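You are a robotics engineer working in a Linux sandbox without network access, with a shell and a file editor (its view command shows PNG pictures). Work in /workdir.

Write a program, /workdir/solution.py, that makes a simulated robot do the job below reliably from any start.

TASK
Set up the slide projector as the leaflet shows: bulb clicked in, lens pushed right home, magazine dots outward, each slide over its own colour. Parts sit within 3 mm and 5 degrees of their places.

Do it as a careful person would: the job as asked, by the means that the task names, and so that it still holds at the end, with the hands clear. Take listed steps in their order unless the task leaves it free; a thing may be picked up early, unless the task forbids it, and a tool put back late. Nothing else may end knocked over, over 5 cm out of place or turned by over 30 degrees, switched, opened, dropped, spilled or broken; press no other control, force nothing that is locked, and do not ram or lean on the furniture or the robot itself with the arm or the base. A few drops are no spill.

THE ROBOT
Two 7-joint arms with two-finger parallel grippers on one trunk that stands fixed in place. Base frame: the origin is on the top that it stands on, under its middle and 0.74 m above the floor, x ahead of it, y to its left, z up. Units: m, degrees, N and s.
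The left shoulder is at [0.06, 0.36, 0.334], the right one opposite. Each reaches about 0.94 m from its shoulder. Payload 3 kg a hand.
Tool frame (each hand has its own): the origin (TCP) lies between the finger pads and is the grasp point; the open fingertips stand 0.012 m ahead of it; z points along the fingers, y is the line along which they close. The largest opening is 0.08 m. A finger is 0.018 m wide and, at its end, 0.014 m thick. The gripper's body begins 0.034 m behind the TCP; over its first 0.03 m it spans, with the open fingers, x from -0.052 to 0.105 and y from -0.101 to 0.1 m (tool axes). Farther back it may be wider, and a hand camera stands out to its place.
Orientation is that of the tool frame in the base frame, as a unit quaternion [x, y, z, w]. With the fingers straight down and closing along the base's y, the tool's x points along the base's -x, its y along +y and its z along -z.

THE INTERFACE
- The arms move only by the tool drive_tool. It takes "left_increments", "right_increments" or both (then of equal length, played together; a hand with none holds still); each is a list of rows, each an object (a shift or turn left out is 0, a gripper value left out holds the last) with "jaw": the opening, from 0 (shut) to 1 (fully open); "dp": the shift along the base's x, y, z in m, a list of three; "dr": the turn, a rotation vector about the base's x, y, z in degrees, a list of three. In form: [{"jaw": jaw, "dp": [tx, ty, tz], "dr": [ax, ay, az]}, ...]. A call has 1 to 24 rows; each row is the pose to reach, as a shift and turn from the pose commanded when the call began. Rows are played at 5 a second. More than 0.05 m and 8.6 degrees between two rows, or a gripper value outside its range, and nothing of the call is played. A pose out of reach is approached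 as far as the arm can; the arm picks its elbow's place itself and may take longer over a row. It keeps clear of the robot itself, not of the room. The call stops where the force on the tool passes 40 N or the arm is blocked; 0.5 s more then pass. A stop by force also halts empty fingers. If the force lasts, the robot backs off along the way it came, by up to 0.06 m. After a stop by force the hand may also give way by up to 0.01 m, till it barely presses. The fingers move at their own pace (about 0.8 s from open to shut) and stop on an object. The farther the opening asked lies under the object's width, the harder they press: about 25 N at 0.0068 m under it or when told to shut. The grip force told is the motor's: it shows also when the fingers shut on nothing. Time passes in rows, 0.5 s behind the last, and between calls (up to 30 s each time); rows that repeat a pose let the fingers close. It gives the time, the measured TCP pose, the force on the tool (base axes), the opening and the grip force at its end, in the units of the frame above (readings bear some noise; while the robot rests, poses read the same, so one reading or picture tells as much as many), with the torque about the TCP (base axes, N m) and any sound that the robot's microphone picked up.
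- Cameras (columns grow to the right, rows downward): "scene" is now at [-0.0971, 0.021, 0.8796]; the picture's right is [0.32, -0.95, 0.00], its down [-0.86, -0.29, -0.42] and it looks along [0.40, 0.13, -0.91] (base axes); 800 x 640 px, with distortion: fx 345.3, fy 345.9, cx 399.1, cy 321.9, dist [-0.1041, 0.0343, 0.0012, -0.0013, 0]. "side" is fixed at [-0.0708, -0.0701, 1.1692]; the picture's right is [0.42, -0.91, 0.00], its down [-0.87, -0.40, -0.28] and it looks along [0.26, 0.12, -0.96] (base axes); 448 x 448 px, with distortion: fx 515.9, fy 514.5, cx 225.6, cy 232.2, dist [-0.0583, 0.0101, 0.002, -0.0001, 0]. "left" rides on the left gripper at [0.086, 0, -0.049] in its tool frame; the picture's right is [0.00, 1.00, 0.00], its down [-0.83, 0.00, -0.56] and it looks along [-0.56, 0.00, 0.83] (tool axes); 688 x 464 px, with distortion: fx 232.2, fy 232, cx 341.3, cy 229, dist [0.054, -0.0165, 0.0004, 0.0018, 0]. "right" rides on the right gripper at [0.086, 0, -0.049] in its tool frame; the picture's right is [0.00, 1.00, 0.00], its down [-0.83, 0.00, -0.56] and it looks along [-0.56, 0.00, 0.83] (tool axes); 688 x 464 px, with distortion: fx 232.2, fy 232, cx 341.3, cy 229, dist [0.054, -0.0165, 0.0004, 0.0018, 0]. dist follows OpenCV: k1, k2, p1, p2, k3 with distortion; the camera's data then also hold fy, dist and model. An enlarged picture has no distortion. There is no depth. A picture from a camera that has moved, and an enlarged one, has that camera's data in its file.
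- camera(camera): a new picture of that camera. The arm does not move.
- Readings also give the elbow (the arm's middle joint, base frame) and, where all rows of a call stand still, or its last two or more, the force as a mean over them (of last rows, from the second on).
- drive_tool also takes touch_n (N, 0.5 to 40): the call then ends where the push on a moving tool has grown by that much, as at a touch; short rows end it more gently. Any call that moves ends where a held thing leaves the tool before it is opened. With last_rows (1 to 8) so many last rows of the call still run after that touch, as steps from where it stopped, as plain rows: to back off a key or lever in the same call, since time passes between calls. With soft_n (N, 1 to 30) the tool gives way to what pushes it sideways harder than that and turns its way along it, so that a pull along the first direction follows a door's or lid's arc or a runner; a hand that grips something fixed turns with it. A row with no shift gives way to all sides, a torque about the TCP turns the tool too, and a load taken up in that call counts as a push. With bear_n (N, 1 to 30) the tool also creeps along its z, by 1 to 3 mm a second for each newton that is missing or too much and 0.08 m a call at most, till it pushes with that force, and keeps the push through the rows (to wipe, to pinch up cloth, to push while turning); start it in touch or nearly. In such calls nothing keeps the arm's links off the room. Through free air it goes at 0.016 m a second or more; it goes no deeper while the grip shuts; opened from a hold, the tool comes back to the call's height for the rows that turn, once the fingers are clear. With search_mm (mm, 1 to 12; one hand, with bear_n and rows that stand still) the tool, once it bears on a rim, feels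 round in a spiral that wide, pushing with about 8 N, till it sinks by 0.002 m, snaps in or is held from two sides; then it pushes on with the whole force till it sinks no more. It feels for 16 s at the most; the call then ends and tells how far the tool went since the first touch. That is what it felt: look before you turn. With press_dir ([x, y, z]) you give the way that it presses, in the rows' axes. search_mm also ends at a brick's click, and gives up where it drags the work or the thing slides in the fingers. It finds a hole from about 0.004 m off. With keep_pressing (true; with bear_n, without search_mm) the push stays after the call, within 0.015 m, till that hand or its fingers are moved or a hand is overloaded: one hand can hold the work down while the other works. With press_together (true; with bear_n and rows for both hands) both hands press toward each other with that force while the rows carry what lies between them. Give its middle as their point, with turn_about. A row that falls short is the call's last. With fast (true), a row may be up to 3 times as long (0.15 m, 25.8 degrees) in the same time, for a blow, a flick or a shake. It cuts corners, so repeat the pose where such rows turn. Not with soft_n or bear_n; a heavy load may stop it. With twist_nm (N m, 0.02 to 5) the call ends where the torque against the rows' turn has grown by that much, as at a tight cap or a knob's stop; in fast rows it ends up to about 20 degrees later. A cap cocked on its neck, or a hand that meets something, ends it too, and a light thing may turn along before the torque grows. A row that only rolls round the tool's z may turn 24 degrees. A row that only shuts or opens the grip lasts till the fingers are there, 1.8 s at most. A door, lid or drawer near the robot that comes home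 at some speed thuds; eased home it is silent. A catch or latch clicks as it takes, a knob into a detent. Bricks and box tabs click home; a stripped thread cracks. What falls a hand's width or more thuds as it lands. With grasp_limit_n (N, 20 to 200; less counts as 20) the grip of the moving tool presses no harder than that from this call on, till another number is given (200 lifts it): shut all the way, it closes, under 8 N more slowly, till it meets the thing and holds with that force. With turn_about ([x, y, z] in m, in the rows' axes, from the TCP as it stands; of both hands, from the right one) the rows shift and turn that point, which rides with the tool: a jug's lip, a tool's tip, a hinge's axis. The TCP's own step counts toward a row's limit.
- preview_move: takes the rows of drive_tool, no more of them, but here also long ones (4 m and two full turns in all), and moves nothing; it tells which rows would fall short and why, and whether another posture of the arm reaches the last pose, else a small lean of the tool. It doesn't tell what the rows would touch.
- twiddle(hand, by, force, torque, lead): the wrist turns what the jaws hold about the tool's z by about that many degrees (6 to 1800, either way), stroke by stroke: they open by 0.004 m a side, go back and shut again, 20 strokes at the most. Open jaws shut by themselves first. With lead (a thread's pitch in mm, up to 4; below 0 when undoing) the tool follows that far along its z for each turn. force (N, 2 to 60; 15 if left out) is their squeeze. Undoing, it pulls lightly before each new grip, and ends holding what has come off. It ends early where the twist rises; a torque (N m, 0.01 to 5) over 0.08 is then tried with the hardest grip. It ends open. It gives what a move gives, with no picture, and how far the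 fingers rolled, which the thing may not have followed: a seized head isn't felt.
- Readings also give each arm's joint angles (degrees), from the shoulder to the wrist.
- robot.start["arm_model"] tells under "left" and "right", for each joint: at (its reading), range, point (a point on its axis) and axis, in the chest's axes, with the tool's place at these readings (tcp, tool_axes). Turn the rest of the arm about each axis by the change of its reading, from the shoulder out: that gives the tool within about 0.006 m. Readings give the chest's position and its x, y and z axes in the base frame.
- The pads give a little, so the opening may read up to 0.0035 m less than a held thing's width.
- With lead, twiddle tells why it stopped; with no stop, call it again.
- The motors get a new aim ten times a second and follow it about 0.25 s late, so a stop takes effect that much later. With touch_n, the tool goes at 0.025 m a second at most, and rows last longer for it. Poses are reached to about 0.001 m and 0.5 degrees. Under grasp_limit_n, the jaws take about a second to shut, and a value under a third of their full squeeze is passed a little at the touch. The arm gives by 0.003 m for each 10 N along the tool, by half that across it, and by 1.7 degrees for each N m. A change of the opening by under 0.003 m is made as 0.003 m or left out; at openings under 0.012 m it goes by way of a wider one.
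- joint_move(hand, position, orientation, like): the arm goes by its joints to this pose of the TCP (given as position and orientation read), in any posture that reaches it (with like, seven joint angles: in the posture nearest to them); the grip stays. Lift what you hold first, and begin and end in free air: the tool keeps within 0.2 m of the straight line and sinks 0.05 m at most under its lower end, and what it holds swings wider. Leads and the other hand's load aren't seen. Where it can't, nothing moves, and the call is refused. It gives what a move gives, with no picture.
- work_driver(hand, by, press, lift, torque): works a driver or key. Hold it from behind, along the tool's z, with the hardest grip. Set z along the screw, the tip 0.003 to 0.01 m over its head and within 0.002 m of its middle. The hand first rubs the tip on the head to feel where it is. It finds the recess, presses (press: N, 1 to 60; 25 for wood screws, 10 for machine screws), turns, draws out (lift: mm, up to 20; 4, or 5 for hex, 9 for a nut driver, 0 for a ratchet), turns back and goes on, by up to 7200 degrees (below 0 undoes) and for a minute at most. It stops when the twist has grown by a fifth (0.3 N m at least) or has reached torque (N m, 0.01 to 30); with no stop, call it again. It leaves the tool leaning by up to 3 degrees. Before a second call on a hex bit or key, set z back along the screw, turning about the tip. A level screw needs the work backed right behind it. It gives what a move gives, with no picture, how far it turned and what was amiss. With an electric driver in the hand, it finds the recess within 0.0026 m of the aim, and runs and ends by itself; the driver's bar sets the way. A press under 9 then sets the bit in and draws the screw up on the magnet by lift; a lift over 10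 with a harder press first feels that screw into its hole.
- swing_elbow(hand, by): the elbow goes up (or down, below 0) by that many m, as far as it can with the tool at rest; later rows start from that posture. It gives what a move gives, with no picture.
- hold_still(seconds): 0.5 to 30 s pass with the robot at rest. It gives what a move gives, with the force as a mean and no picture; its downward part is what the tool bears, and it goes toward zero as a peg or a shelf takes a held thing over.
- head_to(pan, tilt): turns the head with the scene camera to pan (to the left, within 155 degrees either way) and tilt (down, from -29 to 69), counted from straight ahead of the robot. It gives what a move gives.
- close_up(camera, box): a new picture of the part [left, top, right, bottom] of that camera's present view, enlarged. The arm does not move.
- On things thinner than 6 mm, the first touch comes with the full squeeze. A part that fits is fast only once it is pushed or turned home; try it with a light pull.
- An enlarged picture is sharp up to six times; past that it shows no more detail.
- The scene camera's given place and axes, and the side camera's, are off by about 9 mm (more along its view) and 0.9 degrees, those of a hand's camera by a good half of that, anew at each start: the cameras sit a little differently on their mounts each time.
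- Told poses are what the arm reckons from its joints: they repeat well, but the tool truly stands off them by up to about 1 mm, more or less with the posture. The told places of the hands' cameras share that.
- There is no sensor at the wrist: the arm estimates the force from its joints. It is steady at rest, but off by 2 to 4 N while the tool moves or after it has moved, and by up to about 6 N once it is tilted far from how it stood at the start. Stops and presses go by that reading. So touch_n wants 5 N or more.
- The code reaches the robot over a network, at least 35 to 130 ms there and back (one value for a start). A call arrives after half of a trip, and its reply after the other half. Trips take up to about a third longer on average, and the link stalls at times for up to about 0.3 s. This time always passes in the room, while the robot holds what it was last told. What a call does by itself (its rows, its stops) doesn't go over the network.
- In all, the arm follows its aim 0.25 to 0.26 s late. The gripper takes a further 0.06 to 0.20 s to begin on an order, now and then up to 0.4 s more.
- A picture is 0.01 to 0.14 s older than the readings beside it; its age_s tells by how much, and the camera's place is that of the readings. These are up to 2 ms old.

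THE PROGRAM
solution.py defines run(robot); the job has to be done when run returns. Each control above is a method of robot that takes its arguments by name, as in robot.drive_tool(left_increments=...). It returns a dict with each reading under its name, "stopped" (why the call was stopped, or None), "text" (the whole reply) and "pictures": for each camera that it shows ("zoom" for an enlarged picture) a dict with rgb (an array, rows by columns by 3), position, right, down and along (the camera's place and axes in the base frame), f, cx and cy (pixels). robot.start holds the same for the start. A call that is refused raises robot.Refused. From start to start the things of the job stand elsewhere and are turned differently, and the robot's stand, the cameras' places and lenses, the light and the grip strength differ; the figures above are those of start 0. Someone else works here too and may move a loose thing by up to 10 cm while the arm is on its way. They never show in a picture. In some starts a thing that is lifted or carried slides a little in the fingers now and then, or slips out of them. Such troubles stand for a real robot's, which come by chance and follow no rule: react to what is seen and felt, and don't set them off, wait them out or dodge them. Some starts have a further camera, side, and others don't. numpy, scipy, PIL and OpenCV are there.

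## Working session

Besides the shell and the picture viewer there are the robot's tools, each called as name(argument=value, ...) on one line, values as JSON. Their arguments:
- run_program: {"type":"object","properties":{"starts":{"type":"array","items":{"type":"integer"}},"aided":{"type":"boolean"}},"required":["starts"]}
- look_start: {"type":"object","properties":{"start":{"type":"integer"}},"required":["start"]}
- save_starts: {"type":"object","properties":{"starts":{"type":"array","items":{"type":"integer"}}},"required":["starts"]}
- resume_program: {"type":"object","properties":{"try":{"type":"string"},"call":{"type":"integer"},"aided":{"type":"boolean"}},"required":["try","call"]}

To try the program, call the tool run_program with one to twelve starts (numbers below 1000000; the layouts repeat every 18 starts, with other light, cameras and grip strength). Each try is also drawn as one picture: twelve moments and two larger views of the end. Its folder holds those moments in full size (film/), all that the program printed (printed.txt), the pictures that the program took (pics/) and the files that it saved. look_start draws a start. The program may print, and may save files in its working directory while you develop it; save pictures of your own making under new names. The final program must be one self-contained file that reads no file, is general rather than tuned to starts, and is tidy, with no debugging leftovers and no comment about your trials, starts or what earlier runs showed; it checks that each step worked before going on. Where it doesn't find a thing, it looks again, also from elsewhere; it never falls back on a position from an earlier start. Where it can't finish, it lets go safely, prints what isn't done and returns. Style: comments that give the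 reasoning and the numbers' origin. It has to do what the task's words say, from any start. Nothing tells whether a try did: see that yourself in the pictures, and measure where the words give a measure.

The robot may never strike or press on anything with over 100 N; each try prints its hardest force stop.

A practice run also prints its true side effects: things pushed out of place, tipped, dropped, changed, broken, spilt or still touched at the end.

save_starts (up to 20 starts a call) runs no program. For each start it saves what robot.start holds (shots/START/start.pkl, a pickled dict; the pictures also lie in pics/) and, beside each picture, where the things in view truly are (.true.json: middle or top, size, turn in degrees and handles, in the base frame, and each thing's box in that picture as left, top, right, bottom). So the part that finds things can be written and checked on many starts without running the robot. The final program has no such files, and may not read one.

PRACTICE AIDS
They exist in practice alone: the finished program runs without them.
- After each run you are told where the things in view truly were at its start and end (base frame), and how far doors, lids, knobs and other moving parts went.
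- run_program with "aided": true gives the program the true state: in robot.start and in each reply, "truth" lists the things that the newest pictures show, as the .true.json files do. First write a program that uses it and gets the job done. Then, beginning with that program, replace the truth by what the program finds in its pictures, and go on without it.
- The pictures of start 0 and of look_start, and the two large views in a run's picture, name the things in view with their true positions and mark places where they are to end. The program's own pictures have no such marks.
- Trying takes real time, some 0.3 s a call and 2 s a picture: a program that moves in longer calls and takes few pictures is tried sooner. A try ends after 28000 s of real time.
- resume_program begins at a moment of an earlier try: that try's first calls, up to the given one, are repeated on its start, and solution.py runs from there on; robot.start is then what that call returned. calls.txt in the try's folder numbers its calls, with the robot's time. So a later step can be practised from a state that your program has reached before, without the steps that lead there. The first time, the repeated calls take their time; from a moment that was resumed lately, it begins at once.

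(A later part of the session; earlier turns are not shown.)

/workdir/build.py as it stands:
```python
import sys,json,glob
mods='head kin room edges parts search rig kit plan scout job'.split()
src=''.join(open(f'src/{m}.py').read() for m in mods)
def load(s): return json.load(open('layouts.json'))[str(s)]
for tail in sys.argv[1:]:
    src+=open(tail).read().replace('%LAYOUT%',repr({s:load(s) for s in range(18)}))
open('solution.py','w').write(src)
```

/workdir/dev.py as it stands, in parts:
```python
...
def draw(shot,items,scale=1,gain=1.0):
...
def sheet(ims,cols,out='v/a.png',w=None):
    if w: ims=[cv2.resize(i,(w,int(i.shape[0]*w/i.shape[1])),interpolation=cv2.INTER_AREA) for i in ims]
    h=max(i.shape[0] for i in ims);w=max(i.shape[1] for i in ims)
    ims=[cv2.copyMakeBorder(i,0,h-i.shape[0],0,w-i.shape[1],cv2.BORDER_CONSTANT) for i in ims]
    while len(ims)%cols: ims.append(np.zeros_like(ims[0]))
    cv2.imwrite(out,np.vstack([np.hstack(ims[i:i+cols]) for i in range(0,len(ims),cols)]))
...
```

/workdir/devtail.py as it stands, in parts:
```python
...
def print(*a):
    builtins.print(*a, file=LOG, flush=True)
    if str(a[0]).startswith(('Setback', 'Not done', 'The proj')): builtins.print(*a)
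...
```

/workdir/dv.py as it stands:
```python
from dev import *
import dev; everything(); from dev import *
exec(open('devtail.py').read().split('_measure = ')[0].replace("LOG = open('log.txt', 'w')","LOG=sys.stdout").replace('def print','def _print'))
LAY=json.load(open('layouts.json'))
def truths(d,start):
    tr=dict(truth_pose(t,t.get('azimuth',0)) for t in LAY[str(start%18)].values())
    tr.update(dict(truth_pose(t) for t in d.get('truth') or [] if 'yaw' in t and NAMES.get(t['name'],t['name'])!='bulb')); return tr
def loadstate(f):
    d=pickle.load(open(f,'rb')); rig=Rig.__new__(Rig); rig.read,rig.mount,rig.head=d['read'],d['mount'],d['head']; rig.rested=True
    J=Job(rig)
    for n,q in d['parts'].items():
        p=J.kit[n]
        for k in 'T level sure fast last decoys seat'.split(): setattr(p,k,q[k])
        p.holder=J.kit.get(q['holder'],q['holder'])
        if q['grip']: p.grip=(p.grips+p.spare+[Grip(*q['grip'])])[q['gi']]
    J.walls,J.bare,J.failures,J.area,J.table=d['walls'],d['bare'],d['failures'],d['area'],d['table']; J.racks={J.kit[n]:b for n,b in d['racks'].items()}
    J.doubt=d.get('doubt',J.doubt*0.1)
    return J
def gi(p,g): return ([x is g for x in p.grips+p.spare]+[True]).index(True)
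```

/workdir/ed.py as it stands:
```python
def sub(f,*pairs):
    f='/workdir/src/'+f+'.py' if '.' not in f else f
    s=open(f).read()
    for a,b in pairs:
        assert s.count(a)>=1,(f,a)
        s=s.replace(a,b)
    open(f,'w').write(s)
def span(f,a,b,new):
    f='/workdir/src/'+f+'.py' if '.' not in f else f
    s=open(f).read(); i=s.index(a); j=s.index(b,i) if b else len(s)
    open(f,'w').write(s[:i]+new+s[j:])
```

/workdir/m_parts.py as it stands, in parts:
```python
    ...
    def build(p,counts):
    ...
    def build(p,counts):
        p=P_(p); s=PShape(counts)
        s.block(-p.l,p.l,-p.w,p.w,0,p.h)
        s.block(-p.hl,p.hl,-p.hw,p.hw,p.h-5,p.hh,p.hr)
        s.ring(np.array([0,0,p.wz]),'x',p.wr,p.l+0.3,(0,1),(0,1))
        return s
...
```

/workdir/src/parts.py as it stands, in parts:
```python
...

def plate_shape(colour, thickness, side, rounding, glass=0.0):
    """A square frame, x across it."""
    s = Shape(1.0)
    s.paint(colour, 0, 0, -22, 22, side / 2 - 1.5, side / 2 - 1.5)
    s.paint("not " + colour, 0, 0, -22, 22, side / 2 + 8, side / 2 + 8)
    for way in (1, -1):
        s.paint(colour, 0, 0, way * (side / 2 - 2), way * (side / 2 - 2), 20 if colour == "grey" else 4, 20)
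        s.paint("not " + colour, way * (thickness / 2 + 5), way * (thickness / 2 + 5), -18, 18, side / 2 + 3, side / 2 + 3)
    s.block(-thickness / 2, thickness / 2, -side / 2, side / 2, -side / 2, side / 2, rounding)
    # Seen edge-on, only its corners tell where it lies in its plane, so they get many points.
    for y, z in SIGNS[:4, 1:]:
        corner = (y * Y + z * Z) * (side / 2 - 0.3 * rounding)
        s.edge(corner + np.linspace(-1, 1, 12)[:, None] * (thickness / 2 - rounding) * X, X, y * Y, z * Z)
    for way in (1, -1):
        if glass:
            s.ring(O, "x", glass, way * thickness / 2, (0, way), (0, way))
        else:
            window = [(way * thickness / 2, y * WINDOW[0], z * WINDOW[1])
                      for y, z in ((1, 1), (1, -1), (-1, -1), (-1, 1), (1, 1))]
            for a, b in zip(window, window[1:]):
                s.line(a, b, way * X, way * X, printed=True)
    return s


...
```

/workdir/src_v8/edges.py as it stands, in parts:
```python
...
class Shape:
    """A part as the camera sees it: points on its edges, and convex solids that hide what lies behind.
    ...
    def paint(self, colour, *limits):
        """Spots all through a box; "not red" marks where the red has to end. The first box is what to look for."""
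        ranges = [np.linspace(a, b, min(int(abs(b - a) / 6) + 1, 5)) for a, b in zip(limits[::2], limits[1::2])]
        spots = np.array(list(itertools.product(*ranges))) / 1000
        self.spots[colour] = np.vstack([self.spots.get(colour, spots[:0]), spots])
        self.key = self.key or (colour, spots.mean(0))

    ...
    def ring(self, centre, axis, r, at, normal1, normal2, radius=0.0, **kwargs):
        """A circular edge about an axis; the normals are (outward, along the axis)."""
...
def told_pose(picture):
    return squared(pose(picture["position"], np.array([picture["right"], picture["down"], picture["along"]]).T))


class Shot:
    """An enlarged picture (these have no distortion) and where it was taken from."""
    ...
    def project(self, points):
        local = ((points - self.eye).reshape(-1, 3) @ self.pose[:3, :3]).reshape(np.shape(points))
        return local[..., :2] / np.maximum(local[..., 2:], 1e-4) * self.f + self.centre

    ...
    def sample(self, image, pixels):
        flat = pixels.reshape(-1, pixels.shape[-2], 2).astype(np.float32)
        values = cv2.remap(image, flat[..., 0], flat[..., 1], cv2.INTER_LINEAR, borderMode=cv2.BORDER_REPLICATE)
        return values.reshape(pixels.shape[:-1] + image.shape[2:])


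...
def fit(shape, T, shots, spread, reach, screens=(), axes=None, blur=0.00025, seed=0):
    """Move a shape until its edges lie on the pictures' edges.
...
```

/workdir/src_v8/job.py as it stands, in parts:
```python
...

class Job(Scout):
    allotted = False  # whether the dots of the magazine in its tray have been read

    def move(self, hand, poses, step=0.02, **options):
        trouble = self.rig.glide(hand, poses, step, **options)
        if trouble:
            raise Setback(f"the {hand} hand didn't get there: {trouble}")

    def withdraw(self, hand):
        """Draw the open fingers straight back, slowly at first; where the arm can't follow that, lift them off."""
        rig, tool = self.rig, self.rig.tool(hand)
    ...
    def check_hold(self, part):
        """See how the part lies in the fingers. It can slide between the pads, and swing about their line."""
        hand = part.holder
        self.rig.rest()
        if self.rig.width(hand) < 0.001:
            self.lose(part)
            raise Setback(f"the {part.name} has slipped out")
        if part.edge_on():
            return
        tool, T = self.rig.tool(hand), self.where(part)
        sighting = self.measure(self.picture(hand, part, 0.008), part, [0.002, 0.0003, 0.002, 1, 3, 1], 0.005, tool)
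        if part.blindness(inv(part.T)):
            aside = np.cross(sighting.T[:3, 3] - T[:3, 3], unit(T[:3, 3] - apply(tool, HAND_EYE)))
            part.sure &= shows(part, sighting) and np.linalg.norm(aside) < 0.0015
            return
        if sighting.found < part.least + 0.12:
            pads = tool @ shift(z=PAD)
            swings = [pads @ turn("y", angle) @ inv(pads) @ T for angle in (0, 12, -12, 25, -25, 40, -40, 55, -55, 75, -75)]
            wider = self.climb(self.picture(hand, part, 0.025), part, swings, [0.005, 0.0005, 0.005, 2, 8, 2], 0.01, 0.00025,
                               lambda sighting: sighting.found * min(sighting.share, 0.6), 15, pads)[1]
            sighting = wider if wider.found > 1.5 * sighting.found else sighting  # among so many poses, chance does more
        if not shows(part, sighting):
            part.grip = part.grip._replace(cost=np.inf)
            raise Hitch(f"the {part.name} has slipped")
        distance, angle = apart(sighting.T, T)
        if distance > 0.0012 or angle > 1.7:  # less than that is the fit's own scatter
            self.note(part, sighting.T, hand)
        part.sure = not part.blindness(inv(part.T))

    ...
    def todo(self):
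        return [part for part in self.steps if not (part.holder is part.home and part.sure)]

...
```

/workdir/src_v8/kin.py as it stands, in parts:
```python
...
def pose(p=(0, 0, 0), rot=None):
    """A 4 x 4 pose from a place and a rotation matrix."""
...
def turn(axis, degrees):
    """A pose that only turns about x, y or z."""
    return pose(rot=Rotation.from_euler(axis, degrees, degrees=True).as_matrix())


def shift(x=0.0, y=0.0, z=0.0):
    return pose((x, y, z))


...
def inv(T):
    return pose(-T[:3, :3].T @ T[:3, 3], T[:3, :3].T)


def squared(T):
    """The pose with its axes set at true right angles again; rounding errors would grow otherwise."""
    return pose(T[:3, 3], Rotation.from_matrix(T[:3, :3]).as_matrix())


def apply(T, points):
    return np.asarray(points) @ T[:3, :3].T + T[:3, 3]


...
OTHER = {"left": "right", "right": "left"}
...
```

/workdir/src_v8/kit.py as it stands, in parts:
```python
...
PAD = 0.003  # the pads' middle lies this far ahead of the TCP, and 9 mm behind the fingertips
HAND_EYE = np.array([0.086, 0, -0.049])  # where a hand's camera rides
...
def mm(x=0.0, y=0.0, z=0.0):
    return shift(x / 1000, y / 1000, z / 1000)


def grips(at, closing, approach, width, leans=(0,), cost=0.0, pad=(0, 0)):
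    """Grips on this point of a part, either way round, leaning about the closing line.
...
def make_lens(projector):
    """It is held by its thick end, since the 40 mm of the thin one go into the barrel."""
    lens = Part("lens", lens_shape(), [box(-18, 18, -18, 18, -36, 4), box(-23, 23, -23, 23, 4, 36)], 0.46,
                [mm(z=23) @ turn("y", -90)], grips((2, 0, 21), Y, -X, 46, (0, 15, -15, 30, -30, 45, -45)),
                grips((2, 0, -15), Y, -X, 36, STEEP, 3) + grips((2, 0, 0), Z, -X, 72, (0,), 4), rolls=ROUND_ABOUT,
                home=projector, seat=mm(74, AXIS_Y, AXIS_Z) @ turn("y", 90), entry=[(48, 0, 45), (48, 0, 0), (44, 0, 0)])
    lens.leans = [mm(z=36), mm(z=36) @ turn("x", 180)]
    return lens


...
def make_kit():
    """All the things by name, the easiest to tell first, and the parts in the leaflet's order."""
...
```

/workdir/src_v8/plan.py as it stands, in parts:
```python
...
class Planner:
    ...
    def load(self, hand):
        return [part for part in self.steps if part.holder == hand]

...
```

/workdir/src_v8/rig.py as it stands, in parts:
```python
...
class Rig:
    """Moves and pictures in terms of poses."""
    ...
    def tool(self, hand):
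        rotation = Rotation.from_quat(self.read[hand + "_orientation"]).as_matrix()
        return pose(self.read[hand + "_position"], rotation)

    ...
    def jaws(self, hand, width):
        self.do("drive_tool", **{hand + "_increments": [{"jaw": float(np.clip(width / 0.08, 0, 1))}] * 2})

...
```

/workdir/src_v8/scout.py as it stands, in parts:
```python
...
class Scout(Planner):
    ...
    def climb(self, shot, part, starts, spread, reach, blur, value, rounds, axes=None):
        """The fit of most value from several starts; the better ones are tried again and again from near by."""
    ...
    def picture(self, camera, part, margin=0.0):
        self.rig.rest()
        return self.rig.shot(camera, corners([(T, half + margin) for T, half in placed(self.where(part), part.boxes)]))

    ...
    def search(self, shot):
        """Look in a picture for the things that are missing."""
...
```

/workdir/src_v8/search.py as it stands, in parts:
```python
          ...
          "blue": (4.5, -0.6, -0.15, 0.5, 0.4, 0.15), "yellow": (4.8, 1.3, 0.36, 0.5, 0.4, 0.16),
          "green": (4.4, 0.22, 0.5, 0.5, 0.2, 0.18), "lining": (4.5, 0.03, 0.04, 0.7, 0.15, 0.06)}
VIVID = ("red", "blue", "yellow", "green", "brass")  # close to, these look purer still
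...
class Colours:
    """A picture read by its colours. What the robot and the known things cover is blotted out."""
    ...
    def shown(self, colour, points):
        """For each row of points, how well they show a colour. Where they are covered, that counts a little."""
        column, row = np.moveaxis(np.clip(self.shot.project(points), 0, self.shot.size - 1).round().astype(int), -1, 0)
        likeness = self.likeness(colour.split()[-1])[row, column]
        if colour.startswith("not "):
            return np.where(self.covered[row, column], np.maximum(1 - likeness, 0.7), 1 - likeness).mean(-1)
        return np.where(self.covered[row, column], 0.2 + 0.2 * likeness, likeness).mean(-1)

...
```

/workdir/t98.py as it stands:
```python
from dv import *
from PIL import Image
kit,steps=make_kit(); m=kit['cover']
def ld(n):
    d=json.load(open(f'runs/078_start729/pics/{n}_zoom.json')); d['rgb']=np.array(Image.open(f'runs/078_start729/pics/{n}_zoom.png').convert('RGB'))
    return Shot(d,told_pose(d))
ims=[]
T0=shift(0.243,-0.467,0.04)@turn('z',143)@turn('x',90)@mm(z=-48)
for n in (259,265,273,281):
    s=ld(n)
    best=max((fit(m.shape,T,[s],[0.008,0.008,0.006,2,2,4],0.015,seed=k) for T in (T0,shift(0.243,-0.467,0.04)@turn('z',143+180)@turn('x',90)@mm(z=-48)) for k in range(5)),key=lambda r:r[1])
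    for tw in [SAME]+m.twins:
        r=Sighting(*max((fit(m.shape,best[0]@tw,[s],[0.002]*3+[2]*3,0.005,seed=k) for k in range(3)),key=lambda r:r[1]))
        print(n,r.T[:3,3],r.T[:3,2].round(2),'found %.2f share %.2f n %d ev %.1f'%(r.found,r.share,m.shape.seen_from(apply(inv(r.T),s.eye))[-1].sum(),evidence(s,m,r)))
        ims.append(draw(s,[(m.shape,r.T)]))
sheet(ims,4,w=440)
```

View /workdir/v/a.png

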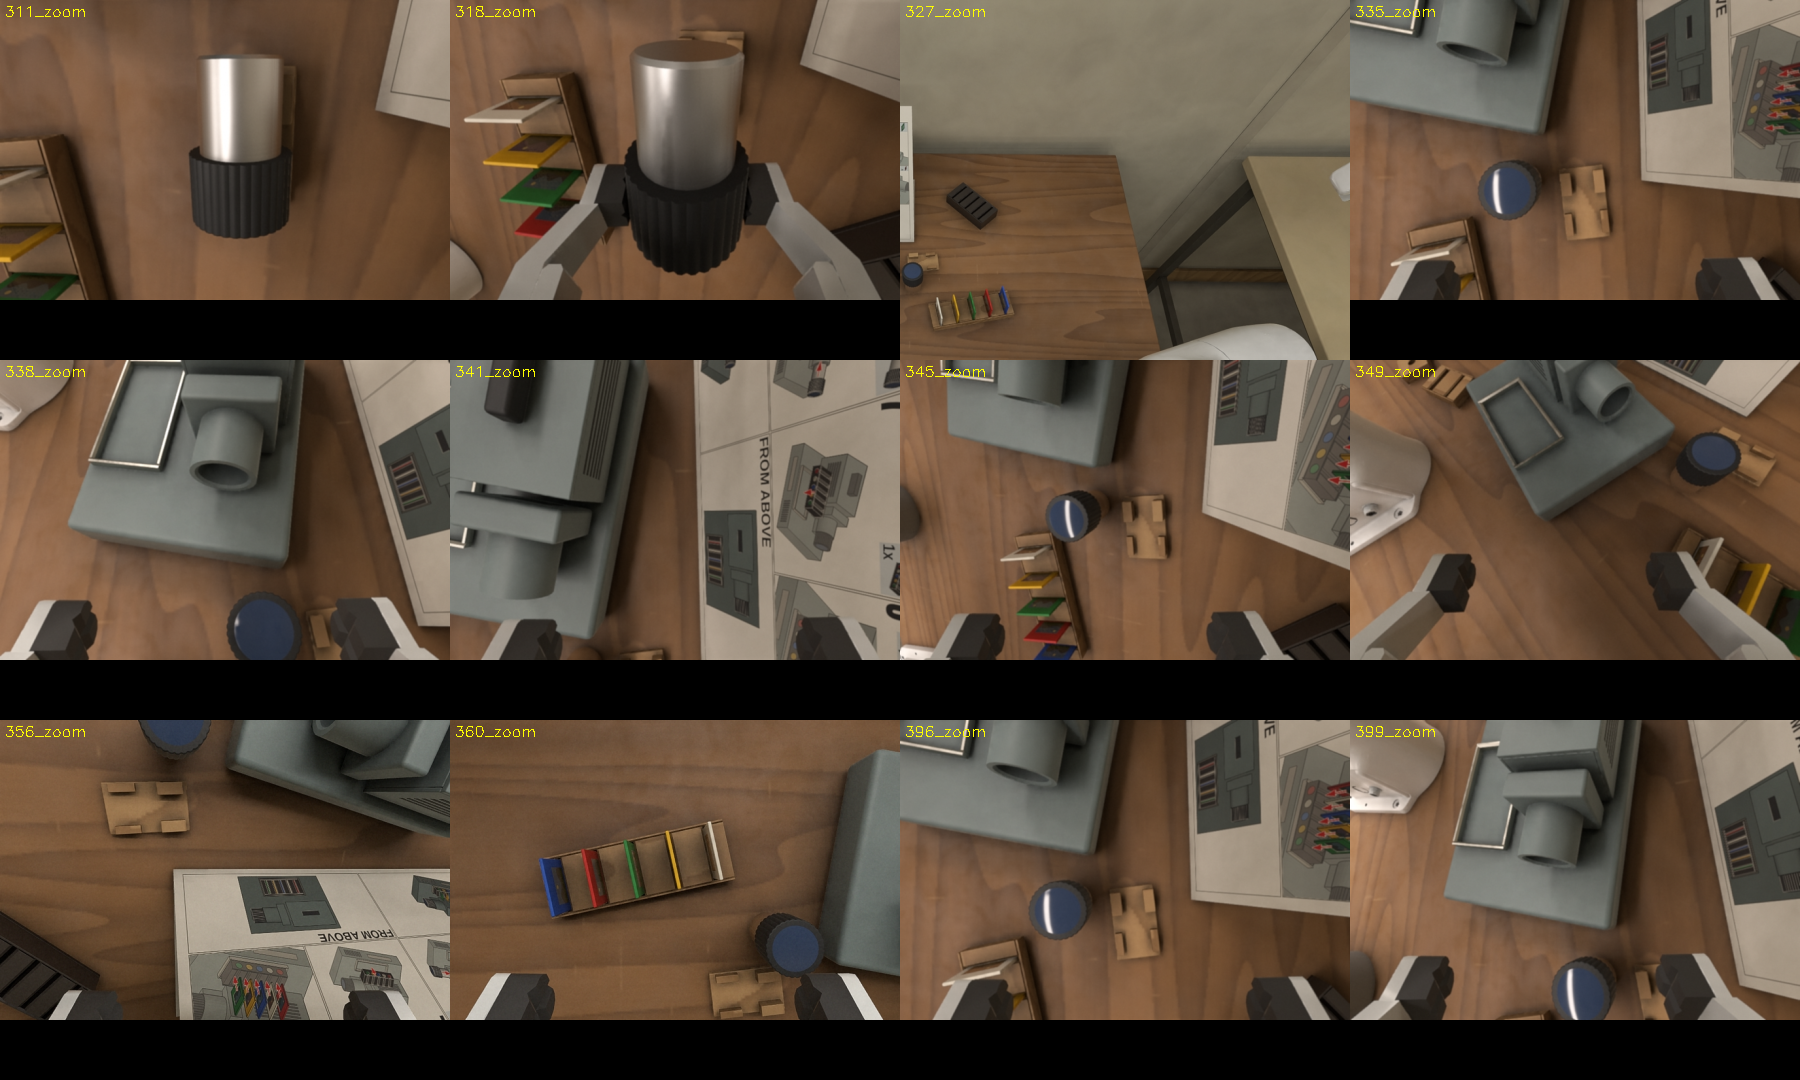

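```bash
cd /workdir && cat > t102.py <<'E'
from dv import *
from PIL import Image
kit,steps=make_kit(); m=kit['lens']
def ld(n):
    d=json.load(open(f'runs/078_start731/pics/{n}_zoom.json')); d['rgb']=np.array(Image.open(f'runs/078_start731/pics/{n}_zoom.png').convert('RGB'))
    return Shot(d,told_pose(d),1.15)
ims=[]
for n in (327,335,345,349,360,396):
    s=ld(n); c=Colours(s)
    T,f,sh=max((fit(m.shape,shift(0.365,0.035,0.036),[s],[0.008,0.008,0.004,1,1,1],0.015,seed=k,blur=0.0004) for k in range(6)),key=lambda r:r[1])
    g=apply(T,np.mgrid[-9:10:3,-9:10:3,35:36].reshape(3,-1).T/1000)
    a=np.radians(np.arange(0,360,30)); r=apply(T,np.c_[20.3*np.cos(a),20.3*np.sin(a),a*0+35]/1000)
    print(n,round(f,2),round(sh,2),np.median(s.sample(c.channels,s.project(g)),0),'blue %.2f'%c.shown('blue',g),np.median(s.sample(c.channels,s.project(r)),0),'black %.2f'%c.shown('black',r))
    p=s.project(T[None,:3,3])[0].astype(int); im=draw(s,[(m.shape,T)],2); im=cv2.copyMakeBorder(im,200,200,200,200,0)
    ims.append(im[2*p[1]:2*p[1]+400,2*p[0]:2*p[0]+400])
sheet(ims,3)
E
OMP_NUM_THREADS=1 python3 t102.py
```

```text
327 0.2 0.8 [ 4.587  0.105 -0.023] blue 0.38 [4.641 0.599 0.006] black 0.03
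335 0.75 1.0 [ 4.57  -0.339 -0.047] blue 0.61 [4.561 0.125 0.001] black 0.39
345 0.79 1.0 [ 4.539 -0.202 -0.04 ] blue 0.45 [4.527 0.156 0.004] black 0.43
349 0.71 1.0 [ 4.562 -0.278 -0.056] blue 0.72 [4.172 0.118 0.002] black 0.99
360 0.77 1.0 [ 4.475 -0.32  -0.05 ] blue 0.76 [4.199 0.139 0.004] black 0.96
396 0.74 1.0 [ 4.563 -0.348 -0.048] blue 0.61 [ 4.563  0.118 -0.002] black 0.39
```

View /workdir/v/a.png

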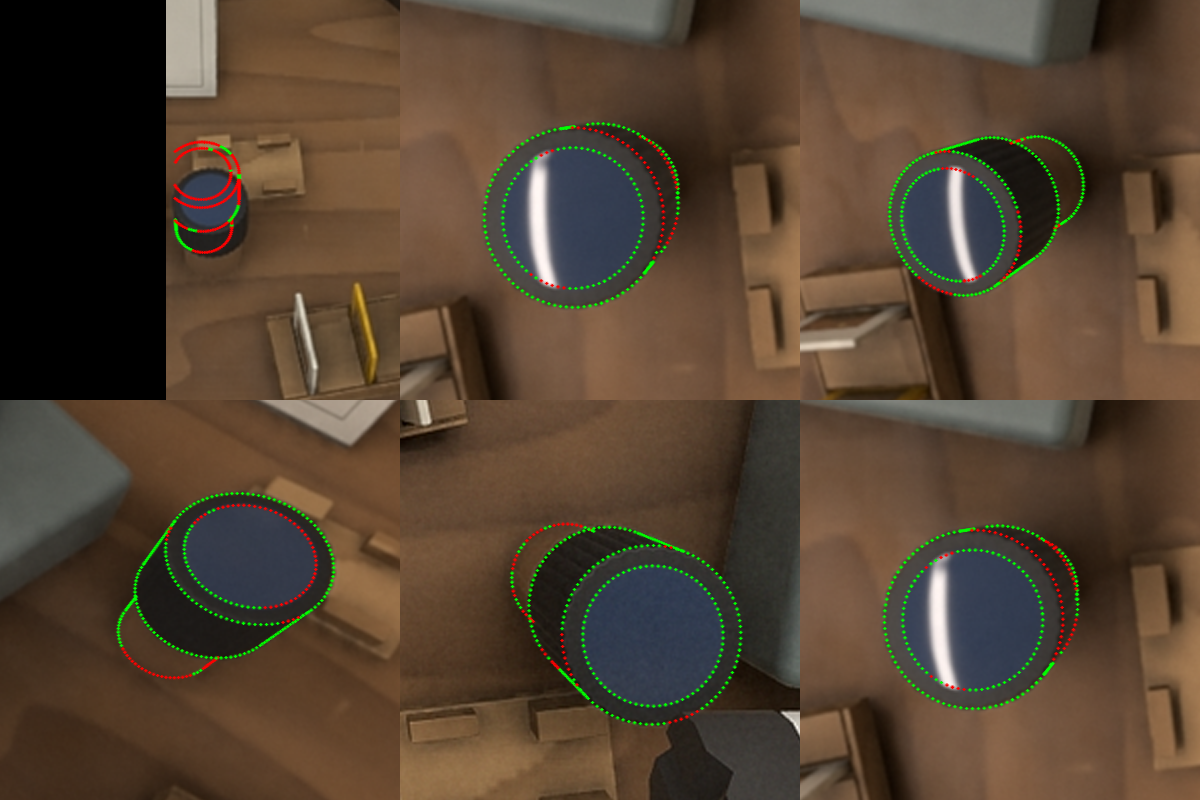

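```bash
cd /workdir && python3 - <<'E'
from ed import *
sub('parts',("""def plate_shape(""",'''def lens_end_shape(glass_up):
    """The colours of a lens that stands on an end: a disc in a dark ring. The tube's end is a mirror and may show anything."""
    s = Shape()
    if glass_up:
        s.paint("coating", -9, 9, -9, 9, 35, 35)
    level = 35 if glass_up else 6
    for x, y in ((1, 0), (0, 1), (-1, 0), (0, -1)):
        s.paint("charcoal", 20.5 * x - 3 * y, 20.5 * x + 3 * y, 20.5 * y - 3 * x, 20.5 * y + 3 * x, level, level)
        s.paint("not charcoal", 36 * x, 36 * x, 36 * y, 36 * y, 20, 20)
    return s


def plate_shape('''))
sub('search',(""""green": (4.4, 0.22, 0.5, 0.5, 0.2, 0.18), "lining": (4.5, 0.03, 0.04, 0.7, 0.15, 0.06)}""",
""""green": (4.4, 0.22, 0.5, 0.5, 0.2, 0.18), "lining": (4.5, 0.03, 0.04, 0.7, 0.15, 0.06),
          "coating": (4.55, -0.3, -0.05, 0.35, 0.25, 0.07), "charcoal": (4.3, 0.14, 0, 0.45, 0.18, 0.06)}"""))
sub('kit',("""                [mm(z=23) @ turn("y", -90)], grips((2, 0, 21), Y, -X, 46, (0, 15, -15, 30, -30, 45, -45)),
""","""                [mm(z=23) @ turn("y", -90), mm(z=36), mm(z=36) @ turn("x", 180)],
                grips((2, 0, 21), Y, -X, 46, (0, 15, -15, 30, -30, 45, -45)),
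"""),("""    lens.leans = [mm(z=36), mm(z=36) @ turn("x", 180)]
""","""    lens.looks += [lens_end_shape(True), lens_end_shape(False)]
"""))
E
cat > fresh.py <<'E'


def run(robot):
    DONE, LOST, AT, ONLY = %ARGS%
    start = dict(robot.hold_still(seconds=0.5)); start['pictures'] = {c: robot.camera(camera=c)['pictures'][c] for c in ('left', 'right', 'scene')}
    robot.start = start
    rig = Rig(robot); J = Job(rig)
    for h in OTHER: rig.jaws(h, 0.08)
    for p in J.steps[:DONE]: p.holder, p.T, p.sure, p.fast = p.home, p.seat.copy(), True, True
    J.kit[LOST].last = shift(*AT); J.kit[LOST].grip = J.kit[LOST].grips[0]
    if ONLY: J.todo = lambda: [p for p in Job.todo(J) if p.name in ONLY]
    J.run()
E
cat > mkfresh.sh <<'E'
#!/bin/bash
# usage: mkfresh.sh "4,'lens',(0.4,0.05,0.1),['lens']"
sed "s/%ARGS%/$1/" fresh.py > /tmp/fresh_now.py && python3 build.py devtail.py /tmp/fresh_now.py
E
chmod +x mkfresh.sh; ./mkfresh.sh "4,'lens',(0.4,0.05,0.1),['lens']"; sed -n 280,290p runs/078_start731/calls.txt
```

```text
280 428.6 s close_up
281 430.6 s joint_move
282 431.8 s hold_still
283 432.9 s joint_move
284 435.5 s joint_move
285 438.1 s joint_move
286 439.4 s hold_still
287 439.5 s close_up
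288 439.7 s close_up
289 439.8 s close_up
290 440.0 s close_up
```

resume_program(try="078_start731", call=287, aided=true)

```text
start 731: the program ran to its end; ended at 534 s after 69 calls; force stops 0; side effects: none; picture: runs/079_start731/film.png
truly, at the start (base frame, m): slide projector middle [0.317, 0.22, 0.059], turned -101.0 degrees; condenser lens middle [0.226, 0.459, 0.03], turned -74.0 degrees; heat filter middle [0.238, 0.416, 0.03], turned -74.0 degrees; lamp house cover middle [0.395, 0.544, 0.048], turned 174.0 degrees; projection lens middle [0.426, 0.017, 0.03], turned -84.0 degrees; slide magazine middle [0.585, -0.105, 0.014], turned 45.0 degrees; red slide middle [0.309, -0.129, 0.029], turned -78.0 degrees; white slide middle [0.287, -0.024, 0.029], turned -78.0 degrees; blue slide middle [0.317, -0.165, 0.029], turned -78.0 degrees; yellow slide middle [0.295, -0.059, 0.029], turned -78.0 degrees; green slide middle [0.302, -0.094, 0.029], turned -78.0 degrees; projector bulb middle [0.143, 0.566, 0.014], turned 111.0 degrees; leaflet middle [0.576, 0.247, 0.133], turned -89.0 degrees; lens cradle middle [0.426, 0.013, 0.008], turned -84.0 degrees; glass rack middle [0.232, 0.438, 0.01], turned -74.0 degrees; slide rack middle [0.302, -0.094, 0.009], turned -78.0 degrees
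truly, at the end (base frame, m): slide projector middle [0.317, 0.22, 0.059], turned -101.0 degrees; condenser lens middle [0.37, 0.265, 0.084], turned -101.0 degrees; heat filter middle [0.362, 0.23, 0.084], turned -101.0 degrees; lamp house cover middle [0.37, 0.266, 0.098], turned 79.0 degrees; projection lens middle [0.344, 0.139, 0.083], turned -101.0 degrees; slide magazine middle [0.585, -0.105, 0.014], turned 45.0 degrees; red slide middle [0.309, -0.129, 0.029], turned -78.0 degrees; white slide middle [0.287, -0.024, 0.029], turned -78.0 degrees; blue slide middle [0.317, -0.165, 0.029], turned -78.0 degrees; yellow slide middle [0.295, -0.059, 0.029], turned -78.0 degrees; green slide middle [0.302, -0.094, 0.029], turned -78.0 degrees; projector bulb middle [0.376, 0.303, 0.088], turned 79.0 degrees; lamp block middle [0.209, 0.559, 0.01], turned -104.0 degrees; glass rack middle [0.232, 0.438, 0.01], turned -74.0 degrees
The projector is set up.
```

```bash
cd /workdir && cut -c1-190 runs/079_start731/log.txt | grep -v "^      >" | head -50;  ./mkfresh.sh "3,'cover',(0.3,-0.4,0.2),['cover']"
```

```text
   calibrate -> left True [ 86.9  -1.1 -46. ]
   calibrate -> right True [ 83.2   0.3 -44.9]
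  recover False t 449 real 237
  survey  t 450 real 238
   overview -> True
    f001_lens climb12 w0.001 found 0.85 share 0.04 moved [  80.7   42.4 -126.7] [  0.8 -11.2 -24.8] vs truth [ 65.3 296.5 -11.7]
    f002_lens climb12 w0.087 found 0.52 share 1.00 moved [ 2.5  0.2 -1.4] [-0.  -1.4 -3.3] vs truth [ 1.3  0.2 -1.4]
    f003_lens climb12 w0.036 found 0.41 share 1.00 moved [-176.9  170.5   13.3] [89.8 -7.6  7.8] vs truth [20.   1.4  0.3]
  look_out lamp block t 450 real 252
    f004_lamp_block climb5 w0.074 found 0.78 share 1.00 moved [-3.7 -0.4 -0. ] [ 0.   0.1 -1.3] vs truth [ 0.2  1.1 -0.5]
   survey -> leaflet [576 247   1] d1; projector [316 220   0] d1; magazine [ 584 -105    0] d1; lens [366  35  35] d2; red slide [ 310 -130   29] d1; blue slide [ 317 -165   29] d0; yellow 
  inspect lens t 466 real 258
    f005_lens refine found 0.75 share 1.00 moved [-0.5  0.2  2. ] [0.2 1.4 0. ] vs truth [0.7 0.3 0.6]
    f006_lens climb2 w0.733 found 0.73 share 1.00 moved [-0.1 -0.2  0.1] [ 0.1 -0.  -1.5] vs truth [0.6 0.1 0.1]
== install lens t 471 real 261
  inspect projector t 471 real 261
    f007_projector refine found 0.44 share 0.61 moved [1.9 0.7 0.1] [-0.  -0.1 -0. ] vs truth [1.  1.1 0.5]
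    f008_projector climb4 w0.408 found 0.41 share 0.62 moved [-0.1 -0.1 -0.4] [-0.   0.1 -0. ] vs truth [0.9 1.1 0.1]
   plan_pick -> lens 5.13 left grip w46 c1.3 visit 1.6 [  35.   39.   15.   97.  -10.   91. -177.]
    f009_lens refine found 0.62 share 1.00 moved [ 1.5 -1.9  0.5] [ 0.4 -0.2 -0. ] vs truth [ 2.1 -1.8  0.6]
    f010_lens climb2 w0.604 found 0.60 share 1.00 moved [-0.6  0.8  0. ] [ 0. -0.  0.] vs truth [ 1.5 -1.1  0. ]
   grasp -> width 44.9
    f011_lens check_hold found 0.66 share 0.89 moved [ 0.  -0.   0.5] [ 0.2 -0.1 -0.1] vs truth [ 1.4 -0.8  0. ]
  put_in lens visit 2.8 [ 50.  21.   6. 124. -19.  83. -44.] t 498 real 281
    f012_lens check_hold found 0.66 share 0.89 moved [-0.1 -0.   0.7] [ 0.1 -0.1 -0. ] vs truth [ 1.2 -0.4  0.1]
    f013_projector check_home found 0.59 share 0.52 moved [ 0.5 -1.4 -0.3] [ 0.   0.1 -0.2] vs truth [ 1.5 -0.2  0.3]
    f014_lens check_hold found 0.59 share 0.89 moved [ 0.1 -0.   0.6] [ 0.1  0.2 -0. ] vs truth [ 0.3 -0.6 -0.2]
    f015_projector check_home found 0.51 share 0.63 moved [-0.1 -0.3 -0.2] [ 0.  0. -0.] vs truth [ 1.4 -0.5  0.1]
   push_home -> True off [ 0.2 -0.3 -0.2] force [1.1, 2.7, 1.2]
    f016_projector check_home found 0.61 share 0.52 moved [-0.3  0.7 -0.2] [-0.   0.   0.1] vs truth [ 1.1  0.2 -0.2]
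    f017_lens put_in found 0.55 share 0.69 moved [ 0.3 -1.1 -0.2] [ 3.  -0.6 -0.4] vs truth [ 1.3 -0.7  0.5]
  recover False t 524 real 304
  survey  t 524 real 304
   overview -> True
   survey -> leaflet [576 247   1]; projector [318 220   0] d1; magazine [ 584 -105    0] d1; red slide [ 310 -130   29] d1; blue slide [ 317 -165   29] d0; yellow slide [294 -59  29] d1; gr
The projector is set up.
```

resume_program(try="078_start729", call=194, aided=true)

```text
start 729: the program ran to its end; ended at 397 s after 82 calls; force stops 0; side effects: none; picture: runs/080_start729/film.png
truly, at the start (base frame, m): slide projector middle [0.354, 0.034, 0.059], turned -167.0 degrees; condenser lens middle [0.222, 0.239, 0.03], turned -92.0 degrees; heat filter middle [0.221, 0.195, 0.03], turned -92.0 degrees; lamp house cover middle [0.38, 0.278, 0.048], turned 59.0 degrees; projection lens middle [0.447, -0.154, 0.03], turned -93.0 degrees; slide magazine middle [0.476, -0.282, 0.014], turned 84.0 degrees; red slide middle [0.218, -0.3, 0.029], turned -54.0 degrees; white slide middle [0.154, -0.213, 0.029], turned -54.0 degrees; blue slide middle [0.24, -0.329, 0.029], turned -54.0 degrees; yellow slide middle [0.176, -0.242, 0.029], turned -54.0 degrees; green slide middle [0.197, -0.271, 0.029], turned -54.0 degrees; projector bulb middle [0.139, 0.213, 0.014], turned -74.0 degrees; leaflet middle [0.632, 0.007, 0.133], turned -91.0 degrees; lens cradle middle [0.446, -0.158, 0.008], turned -93.0 degrees; slide rack middle [0.197, -0.271, 0.009], turned -54.0 degrees; lamp block middle [0.26, 0.345, 0.01], turned -90.0 degrees
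truly, at the end (base frame, m): slide projector middle [0.273, 0.042, 0.059], turned -167.0 degrees; condenser lens middle [0.335, 0.015, 0.084], turned -166.0 degrees; heat filter middle [0.3, 0.005, 0.084], turned -166.0 degrees; lamp house cover middle [0.336, 0.015, 0.098], turned -167.0 degrees; projection lens middle [0.447, -0.154, 0.03], turned -93.0 degrees; slide magazine middle [0.471, -0.266, 0.014], turned 89.0 degrees; red slide middle [0.218, -0.3, 0.029], turned -54.0 degrees; white slide middle [0.154, -0.213, 0.029], turned -54.0 degrees; blue slide middle [0.24, -0.329, 0.029], turned -54.0 degrees; yellow slide middle [0.176, -0.242, 0.029], turned -54.0 degrees; green slide middle [0.197, -0.271, 0.029], turned -54.0 degrees; projector bulb middle [0.373, 0.023, 0.088], turned 58.0 degrees
The projector is set up.
```

```bash
cd /workdir && cut -c1-190 runs/080_start729/log.txt | grep -v "^      >\|climb0" | head -40; cat > t103.py <<'E'
exec(open('t98.py').read().split('for n in')[0])
M=pose(HAND_EYE,np.array([[0,1,0],[-0.83,0,-0.56],[-0.56,0,0.83]]).T); M=squared(M)
for n in (209,214,215):
    s=ld(n); tool=s.pose@inv(M); res=[]
    for g in m.grips[:12]:
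        if g.width>0.02: continue
        for k in range(4):
            r=fit(m.shape,tool@inv(g.T),[s],[0.008,0.004,0.008,3,10,3],0.015,(),tool,seed=k); res.append(r)
    T,f,sh=max(res,key=lambda r:r[1]); H=inv(T)@tool
    print(n,round(f,2),round(sh,2),'pad in cover',(apply(H,Z*PAD)*1000).round(1),'z',H[:3,2],'y',H[:3,1])
    ims.append(draw(s,[(m.shape,T)]))
sheet(ims,3,w=600)
E
OMP_NUM_THREADS=1 python3 t103.py
```

```text
   calibrate -> left True [ 83.    7.4 -44. ]
   calibrate -> right True [ 84.8   0.6 -56.9]
  recover False t 292 real 144
  survey  t 293 real 145
   overview -> True
    f001_cover climb12 w0.029 found 0.35 share 1.00 moved [ 0.2 -1.   1.6] [2.7 1.5 2.1] vs truth [  3.  590.1 149.6]
    f002_cover climb12 w0.037 found 0.77 share 0.70 moved [-17.8 -14.9 -47.6] [ 47.9 -38.3   2.7] vs truth [-28.5 -39.8  47.9]
   survey -> leaflet [637   5   3]; projector [272  42   1] d1; cover [ 215 -507   40] d69; magazine [ 473 -289    0] d23; lens [ 445 -155   35] d5; red slide [ 218 -301   29] d1; blue slide
  inspect cover t 293 real 163
    f003_cover refine found 0.82 share 1.00 moved [-0.4  1.5 -0. ] [0.2 0.8 0. ] vs truth [-28.9 -38.4  47.9]
    f007_cover climb2 w0.814 found 0.81 share 1.00 moved [ 0.  0. -0.] [0. 0. 0.] vs truth [-28.9 -38.4  48. ]
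== install cover t 314 real 170
  inspect projector t 314 real 170
    f008_projector refine found 0.63 share 0.92 moved [-0.6 -0.2 -0.3] [-0.   0.2 -0.2] vs truth [-1.2  0.2  0.6]
   plan_pick -> cover 16.8 right grip w3 c6.4 visit 1.9 [-55.  24. -23. 146.  50.  80.   4.]
    f009_cover refine found 0.79 share 1.00 moved [1.3 0.1 0.1] [0.6 0.2 0.5] vs truth [-27.6 -38.2  48.1]
    f013_cover climb2 w0.761 found 0.76 share 1.00 moved [-0.  -0.   0.1] [ 0.4  0.1 -0.1] vs truth [-27.6 -38.3  48.1]
   grasp -> width 2.9
    f014_cover check_hold found 0.88 share 0.77 moved [ 0.3 -0.  -0.8] [ 0.1 -0.2  0.1] vs truth [-28.2 -39.   48.2]
  hand_over cover grip w14 c0.6 visit 5.9 [-23.  -7.  49. 138.  98.  69.  36.] visit 3.5 [ 51. -39. -45. 159.  61.  59. -41.] t 339 real 184
    f015_cover check_hold found 0.84 share 0.77 moved [ 0.3 -0.  -0.9] [ 0.1 -0.2  0.1] vs truth [  8.4 -46.8  39.6]
    f016_cover hand_over found 0.75 share 1.00 moved [-0.9 -2.4 -0. ] [-0.5  0.2  0.2] vs truth [  7.6 -48.3  39. ]
   grasp -> width 13.9
    f017_cover check_hold found 0.69 share 0.79 moved [-0.1 -0.  -0.2] [ 0.3 -0.2 -0. ] vs truth [  7.5 -47.6  39.7]
  put_in cover visit 2.5 [ 17.  -7.  30. 140.  20.  56.  47.] t 363 real 204
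    f018_cover check_hold found 0.73 share 0.79 moved [-0.3  0.  -0.6] [0.3 0.3 0.1] vs truth [-0.8 -0.5 -0.5]
    f019_projector check_home found 0.66 share 0.47 moved [-0.3  0.8 -0.1] [ 0.1 -0.1  0.2] vs truth [-1.6  1.1  0.5]
    f020_cover check_hold found 0.74 share 0.79 moved [-0.3  0.  -0.6] [0.3 0.3 0.1] vs truth [-1.  -0.8 -0.4]
    f021_projector check_home found 0.73 share 0.05 moved [-0.  -0.1 -0.4] [-0.  -0.1 -0.1] vs truth [-1.6  1.   0.1]
   push_home -> True off [ 0.   0.1 -1.7] force [0.6, -0.8, 1.3]
    f022_projector check_home found 0.69 share 0.16 moved [ 0.4  0.2 -0.3] [-0.  -0.1 -0. ] vs truth [-1.1  1.2  0.2]
    f023_cover put_in found 0.90 share 1.00 moved [ 0.1  0.3 -0.8] [ 0.2 -0.2  0.1] vs truth [-0.8  0.4 -0.7]
  recover False t 391 real 228
  survey  t 391 real 228
   overview -> True
   survey -> leaflet [637   5   3]; projector [272  43   0] d2; magazine [ 473 -289    0] d23; lens [ 445 -155   35] d5; red slide [ 218 -301   29] d1; blue slide [ 240 -330   29] d1; yellow
The projector is set up.
209 0.72 1.0 pad in cover [ 1.2  0.9 96.6] z [ 0.004  0.001 -1.   ] y [-0.005  1.     0.001]
214 0.44 0.95 pad in cover [-6.5 -0.3 97.2] z [ 0.274  0.009 -0.962] y [ 0.005 -1.    -0.008]
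215 0.55 1.0 pad in cover [ -0.2  -0.5 105.7] z [-0.017 -0.008 -1.   ] y [ 0.01  -1.     0.008]
```

View /workdir/v/a.png

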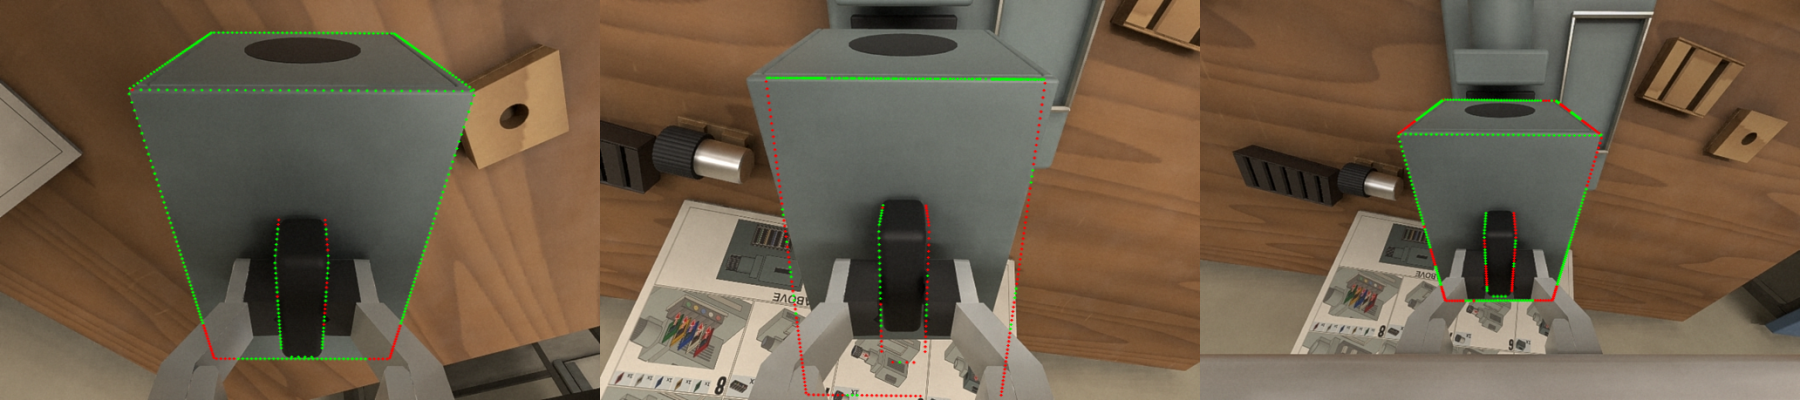

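```bash
cd /workdir && grep -h -E "check_hold found|climb15" runs/0[3-8]*/log.txt | python3 -c "
import sys,re,numpy as np
rows=[]
for l in sys.stdin:
    m=re.search(r'f\d+_(\S+) (\S+).*found (\S+) share (\S+) moved \[(.*?)\] \[(.*?)\]',l)
    if not m: continue
    d=np.array(m[5].split(),float); r=np.array(m[6].split(),float)
    if np.linalg.norm(d)>3 and float(m[3])>0.55: rows.append((m[1],m[2],m[3],d,r))
print(len(rows))
for r in rows[:70]: print(*r)
" | cut -c1-110; grep -h -c "has slipped\.$" runs/0[3-8]*/printed.txt | paste -sd+ | bc; grep -h "has slipped\.$" runs/0[3-8]*/printed.txt | sort | uniq -c;  grep -h "left the tool" runs/0[3-8]*/printed.txt | wc -l; ls -d runs/0[3-8]* | wc -l
```

```text
26
cover check_hold 0.73 [-0.1 -0.1  3.1] [ 0.1 -0.2  0.1]
bulb climb15 0.87 [0.1 0.1 6.3] [ 0.2 18.9 -1.6]
bulb climb15 0.85 [ 2.  -0.   5.6] [-0.  22.1 -0.1]
bulb climb15 0.68 [-8.   0.2 -1.2] [-2.5 54.6  0.7]
bulb check_hold 0.80 [2.5 0.  1.8] [-0.1 -5.2  0.1]
magazine climb15 0.81 [-2.8 -0.1  9.9] [-0.9 33.3 -3.5]
cover check_hold 0.73 [-0.4 -0.   5.6] [-0.   0.2 -0.1]
bulb climb15 0.76 [ 3.5  2.8 -1.2] [ -1.1   1.6 -10.8]
white_slide climb15 0.70 [-2.1 -0.5 14.1] [ 0.8 32.   1.5]
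bulb climb15 0.71 [-2.5 -1.5 -1.8] [ 2.9 20.2 -0.7]
bulb climb15 0.70 [-10.6   0.5  -2.1] [-0.7 58.6  0.5]
green_slide check_hold 0.87 [-0.9 -0.   7.3] [ 0.3 -0.9  0.1]
bulb climb15 0.72 [-8.7 -0.5  5.7] [-9.1 60.5 -0.5]
bulb check_hold 0.78 [0.9 0.  3.7] [ 0.  -1.9  0.1]
bulb climb15 0.73 [-1.  -0.2  3.4] [ -0.9 -33.1  -3.1]
bulb climb15 0.68 [-5.1  0.1  2.6] [-6.8 52.  -3.1]
white_slide climb15 0.86 [-6.2 -0.3  7.8] [ 0.9  7.1 -0.6]
bulb climb15 0.61 [-0.3 -0.   6.9] [  1.1 -31.    1.3]
heat_filter climb15 0.74 [-11.2   0.1  11.4] [  3.4 -58.3   1.7]
bulb climb15 0.72 [-1.8 -0.3  3.8] [ -0.2 -32.4  -1.9]
cover check_hold 0.84 [ 0.4 -0.   3.2] [ 0.2 -0.1 -0. ]
bulb check_hold 0.78 [ 1.8 -0.1  3.4] [ 0.2 -0.9 -0. ]
cover check_hold 0.75 [-0.4 -0.   3.2] [ 0.   0.2 -0.2]
bulb climb15 0.71 [-9.7 -1.1  3.6] [-7.  59.3 -5.4]
bulb climb15 0.71 [-9.5  1.  -2.2] [ 3.6 56.7 -4.5]
bulb climb15 0.76 [-9.9  0.6 -2.2] [ 0.5 57.6 -1.1]
      2 Setback: the bulb has slipped.
      1 Setback: the cover has slipped.
46
188bash: bc: command not found
```

```bash
cd /workdir && python3 - <<'E'
from ed import *
sub('job',("""            swings = [pads @ turn("y", angle) @ inv(pads) @ T for angle in (0, 12, -12, 25, -25, 40, -40, 55, -55, 75, -75)]
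            wider = self.climb(self.picture(hand, part, 0.025), part, swings, [0.005, 0.0005, 0.005, 2, 8, 2], 0.01, 0.00025,
""","""            starts = [pads @ slip @ inv(pads) @ T for slip in SLIPS]
            wider = self.climb(self.picture(hand, part, 0.025), part, starts, [0.005, 0.0005, 0.005, 2, 8, 2], 0.01, 0.00025,
"""),("""

class Job(Scout):""","""# A part may swing about the pads' line, or slide out toward the fingertips.
SLIPS = [turn("y", angle) for angle in (0, 12, -12, 25, -25, 40, -40, 55, -55, 75, -75)] + [mm(z=out) for out in (5, 9, 13)]


class Job(Scout):"""))
E
grep -n -A6 "^CLICK" src/job.py; ./mkdrop.sh "{'lens':3,'cover':2,'magazine':2}" "['cover','lens','magazine']"; cat lg.sh summ.py | head -30
```

```text
4:CLICK = (22, 32)  # N; the bulb's socket takes it at some 15, and no push fit needs over 30
5-DOTS = np.array([[PITCH * (k - 2), -29.3, 17.5] for k in range(5)]) / 1000  # their middles, in the magazine's frame
6-# A part may swing about the pads' line, or slide out toward the fingertips.
7-SLIPS = [turn("y", angle) for angle in (0, 12, -12, 25, -25, 40, -40, 55, -55, 75, -75)] + [mm(z=out) for out in (5, 9, 13)]
8-
9-
10-class Job(Scout):
#!/bin/bash
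# lg.sh run from to
sed -n "$2,$3p" runs/$1/log.txt | sed -e 's/ (the readings are from after the stop)//; s/; the commanded pose is now the measured one//; s/  */ /g' | cut -c1-${4:-170}
import pickle,json,glob,sys
import numpy as np
for s in map(int,sys.argv[1:]):
    d=pickle.load(open(f'shots/{s}/start.pkl','rb'))
    th={}
    for f in glob.glob(f'shots/{s}/pics/*.true.json'):
        for t in json.load(open(f))['things']: th[t['name']]=t
    print('==',s,list(d['pictures']),'L',d['left_position'],d['left_orientation'],'R',d['right_position'],d['right_orientation'],d['head pan, tilt'],d['chest position'])
    print('   sh',d['arm_model']['left']['point'][0],d['arm_model']['right']['point'][0], 'cam',d['pictures']['scene']['position'],d['pictures']['scene']['f'],d['pictures']['scene']['rgb'].shape,d['pictures']['left']['f'],d['pictures']['left']['rgb'].shape)
    for n,t in th.items():
        print('   %-18s'%n,t['centre'],t['size'],t['yaw'],t['tilt'],t['foot_top_z'],{k:v for k,v in t.items() if k not in('name','centre','size','yaw','tilt','foot_top_z','box')} or '')
```

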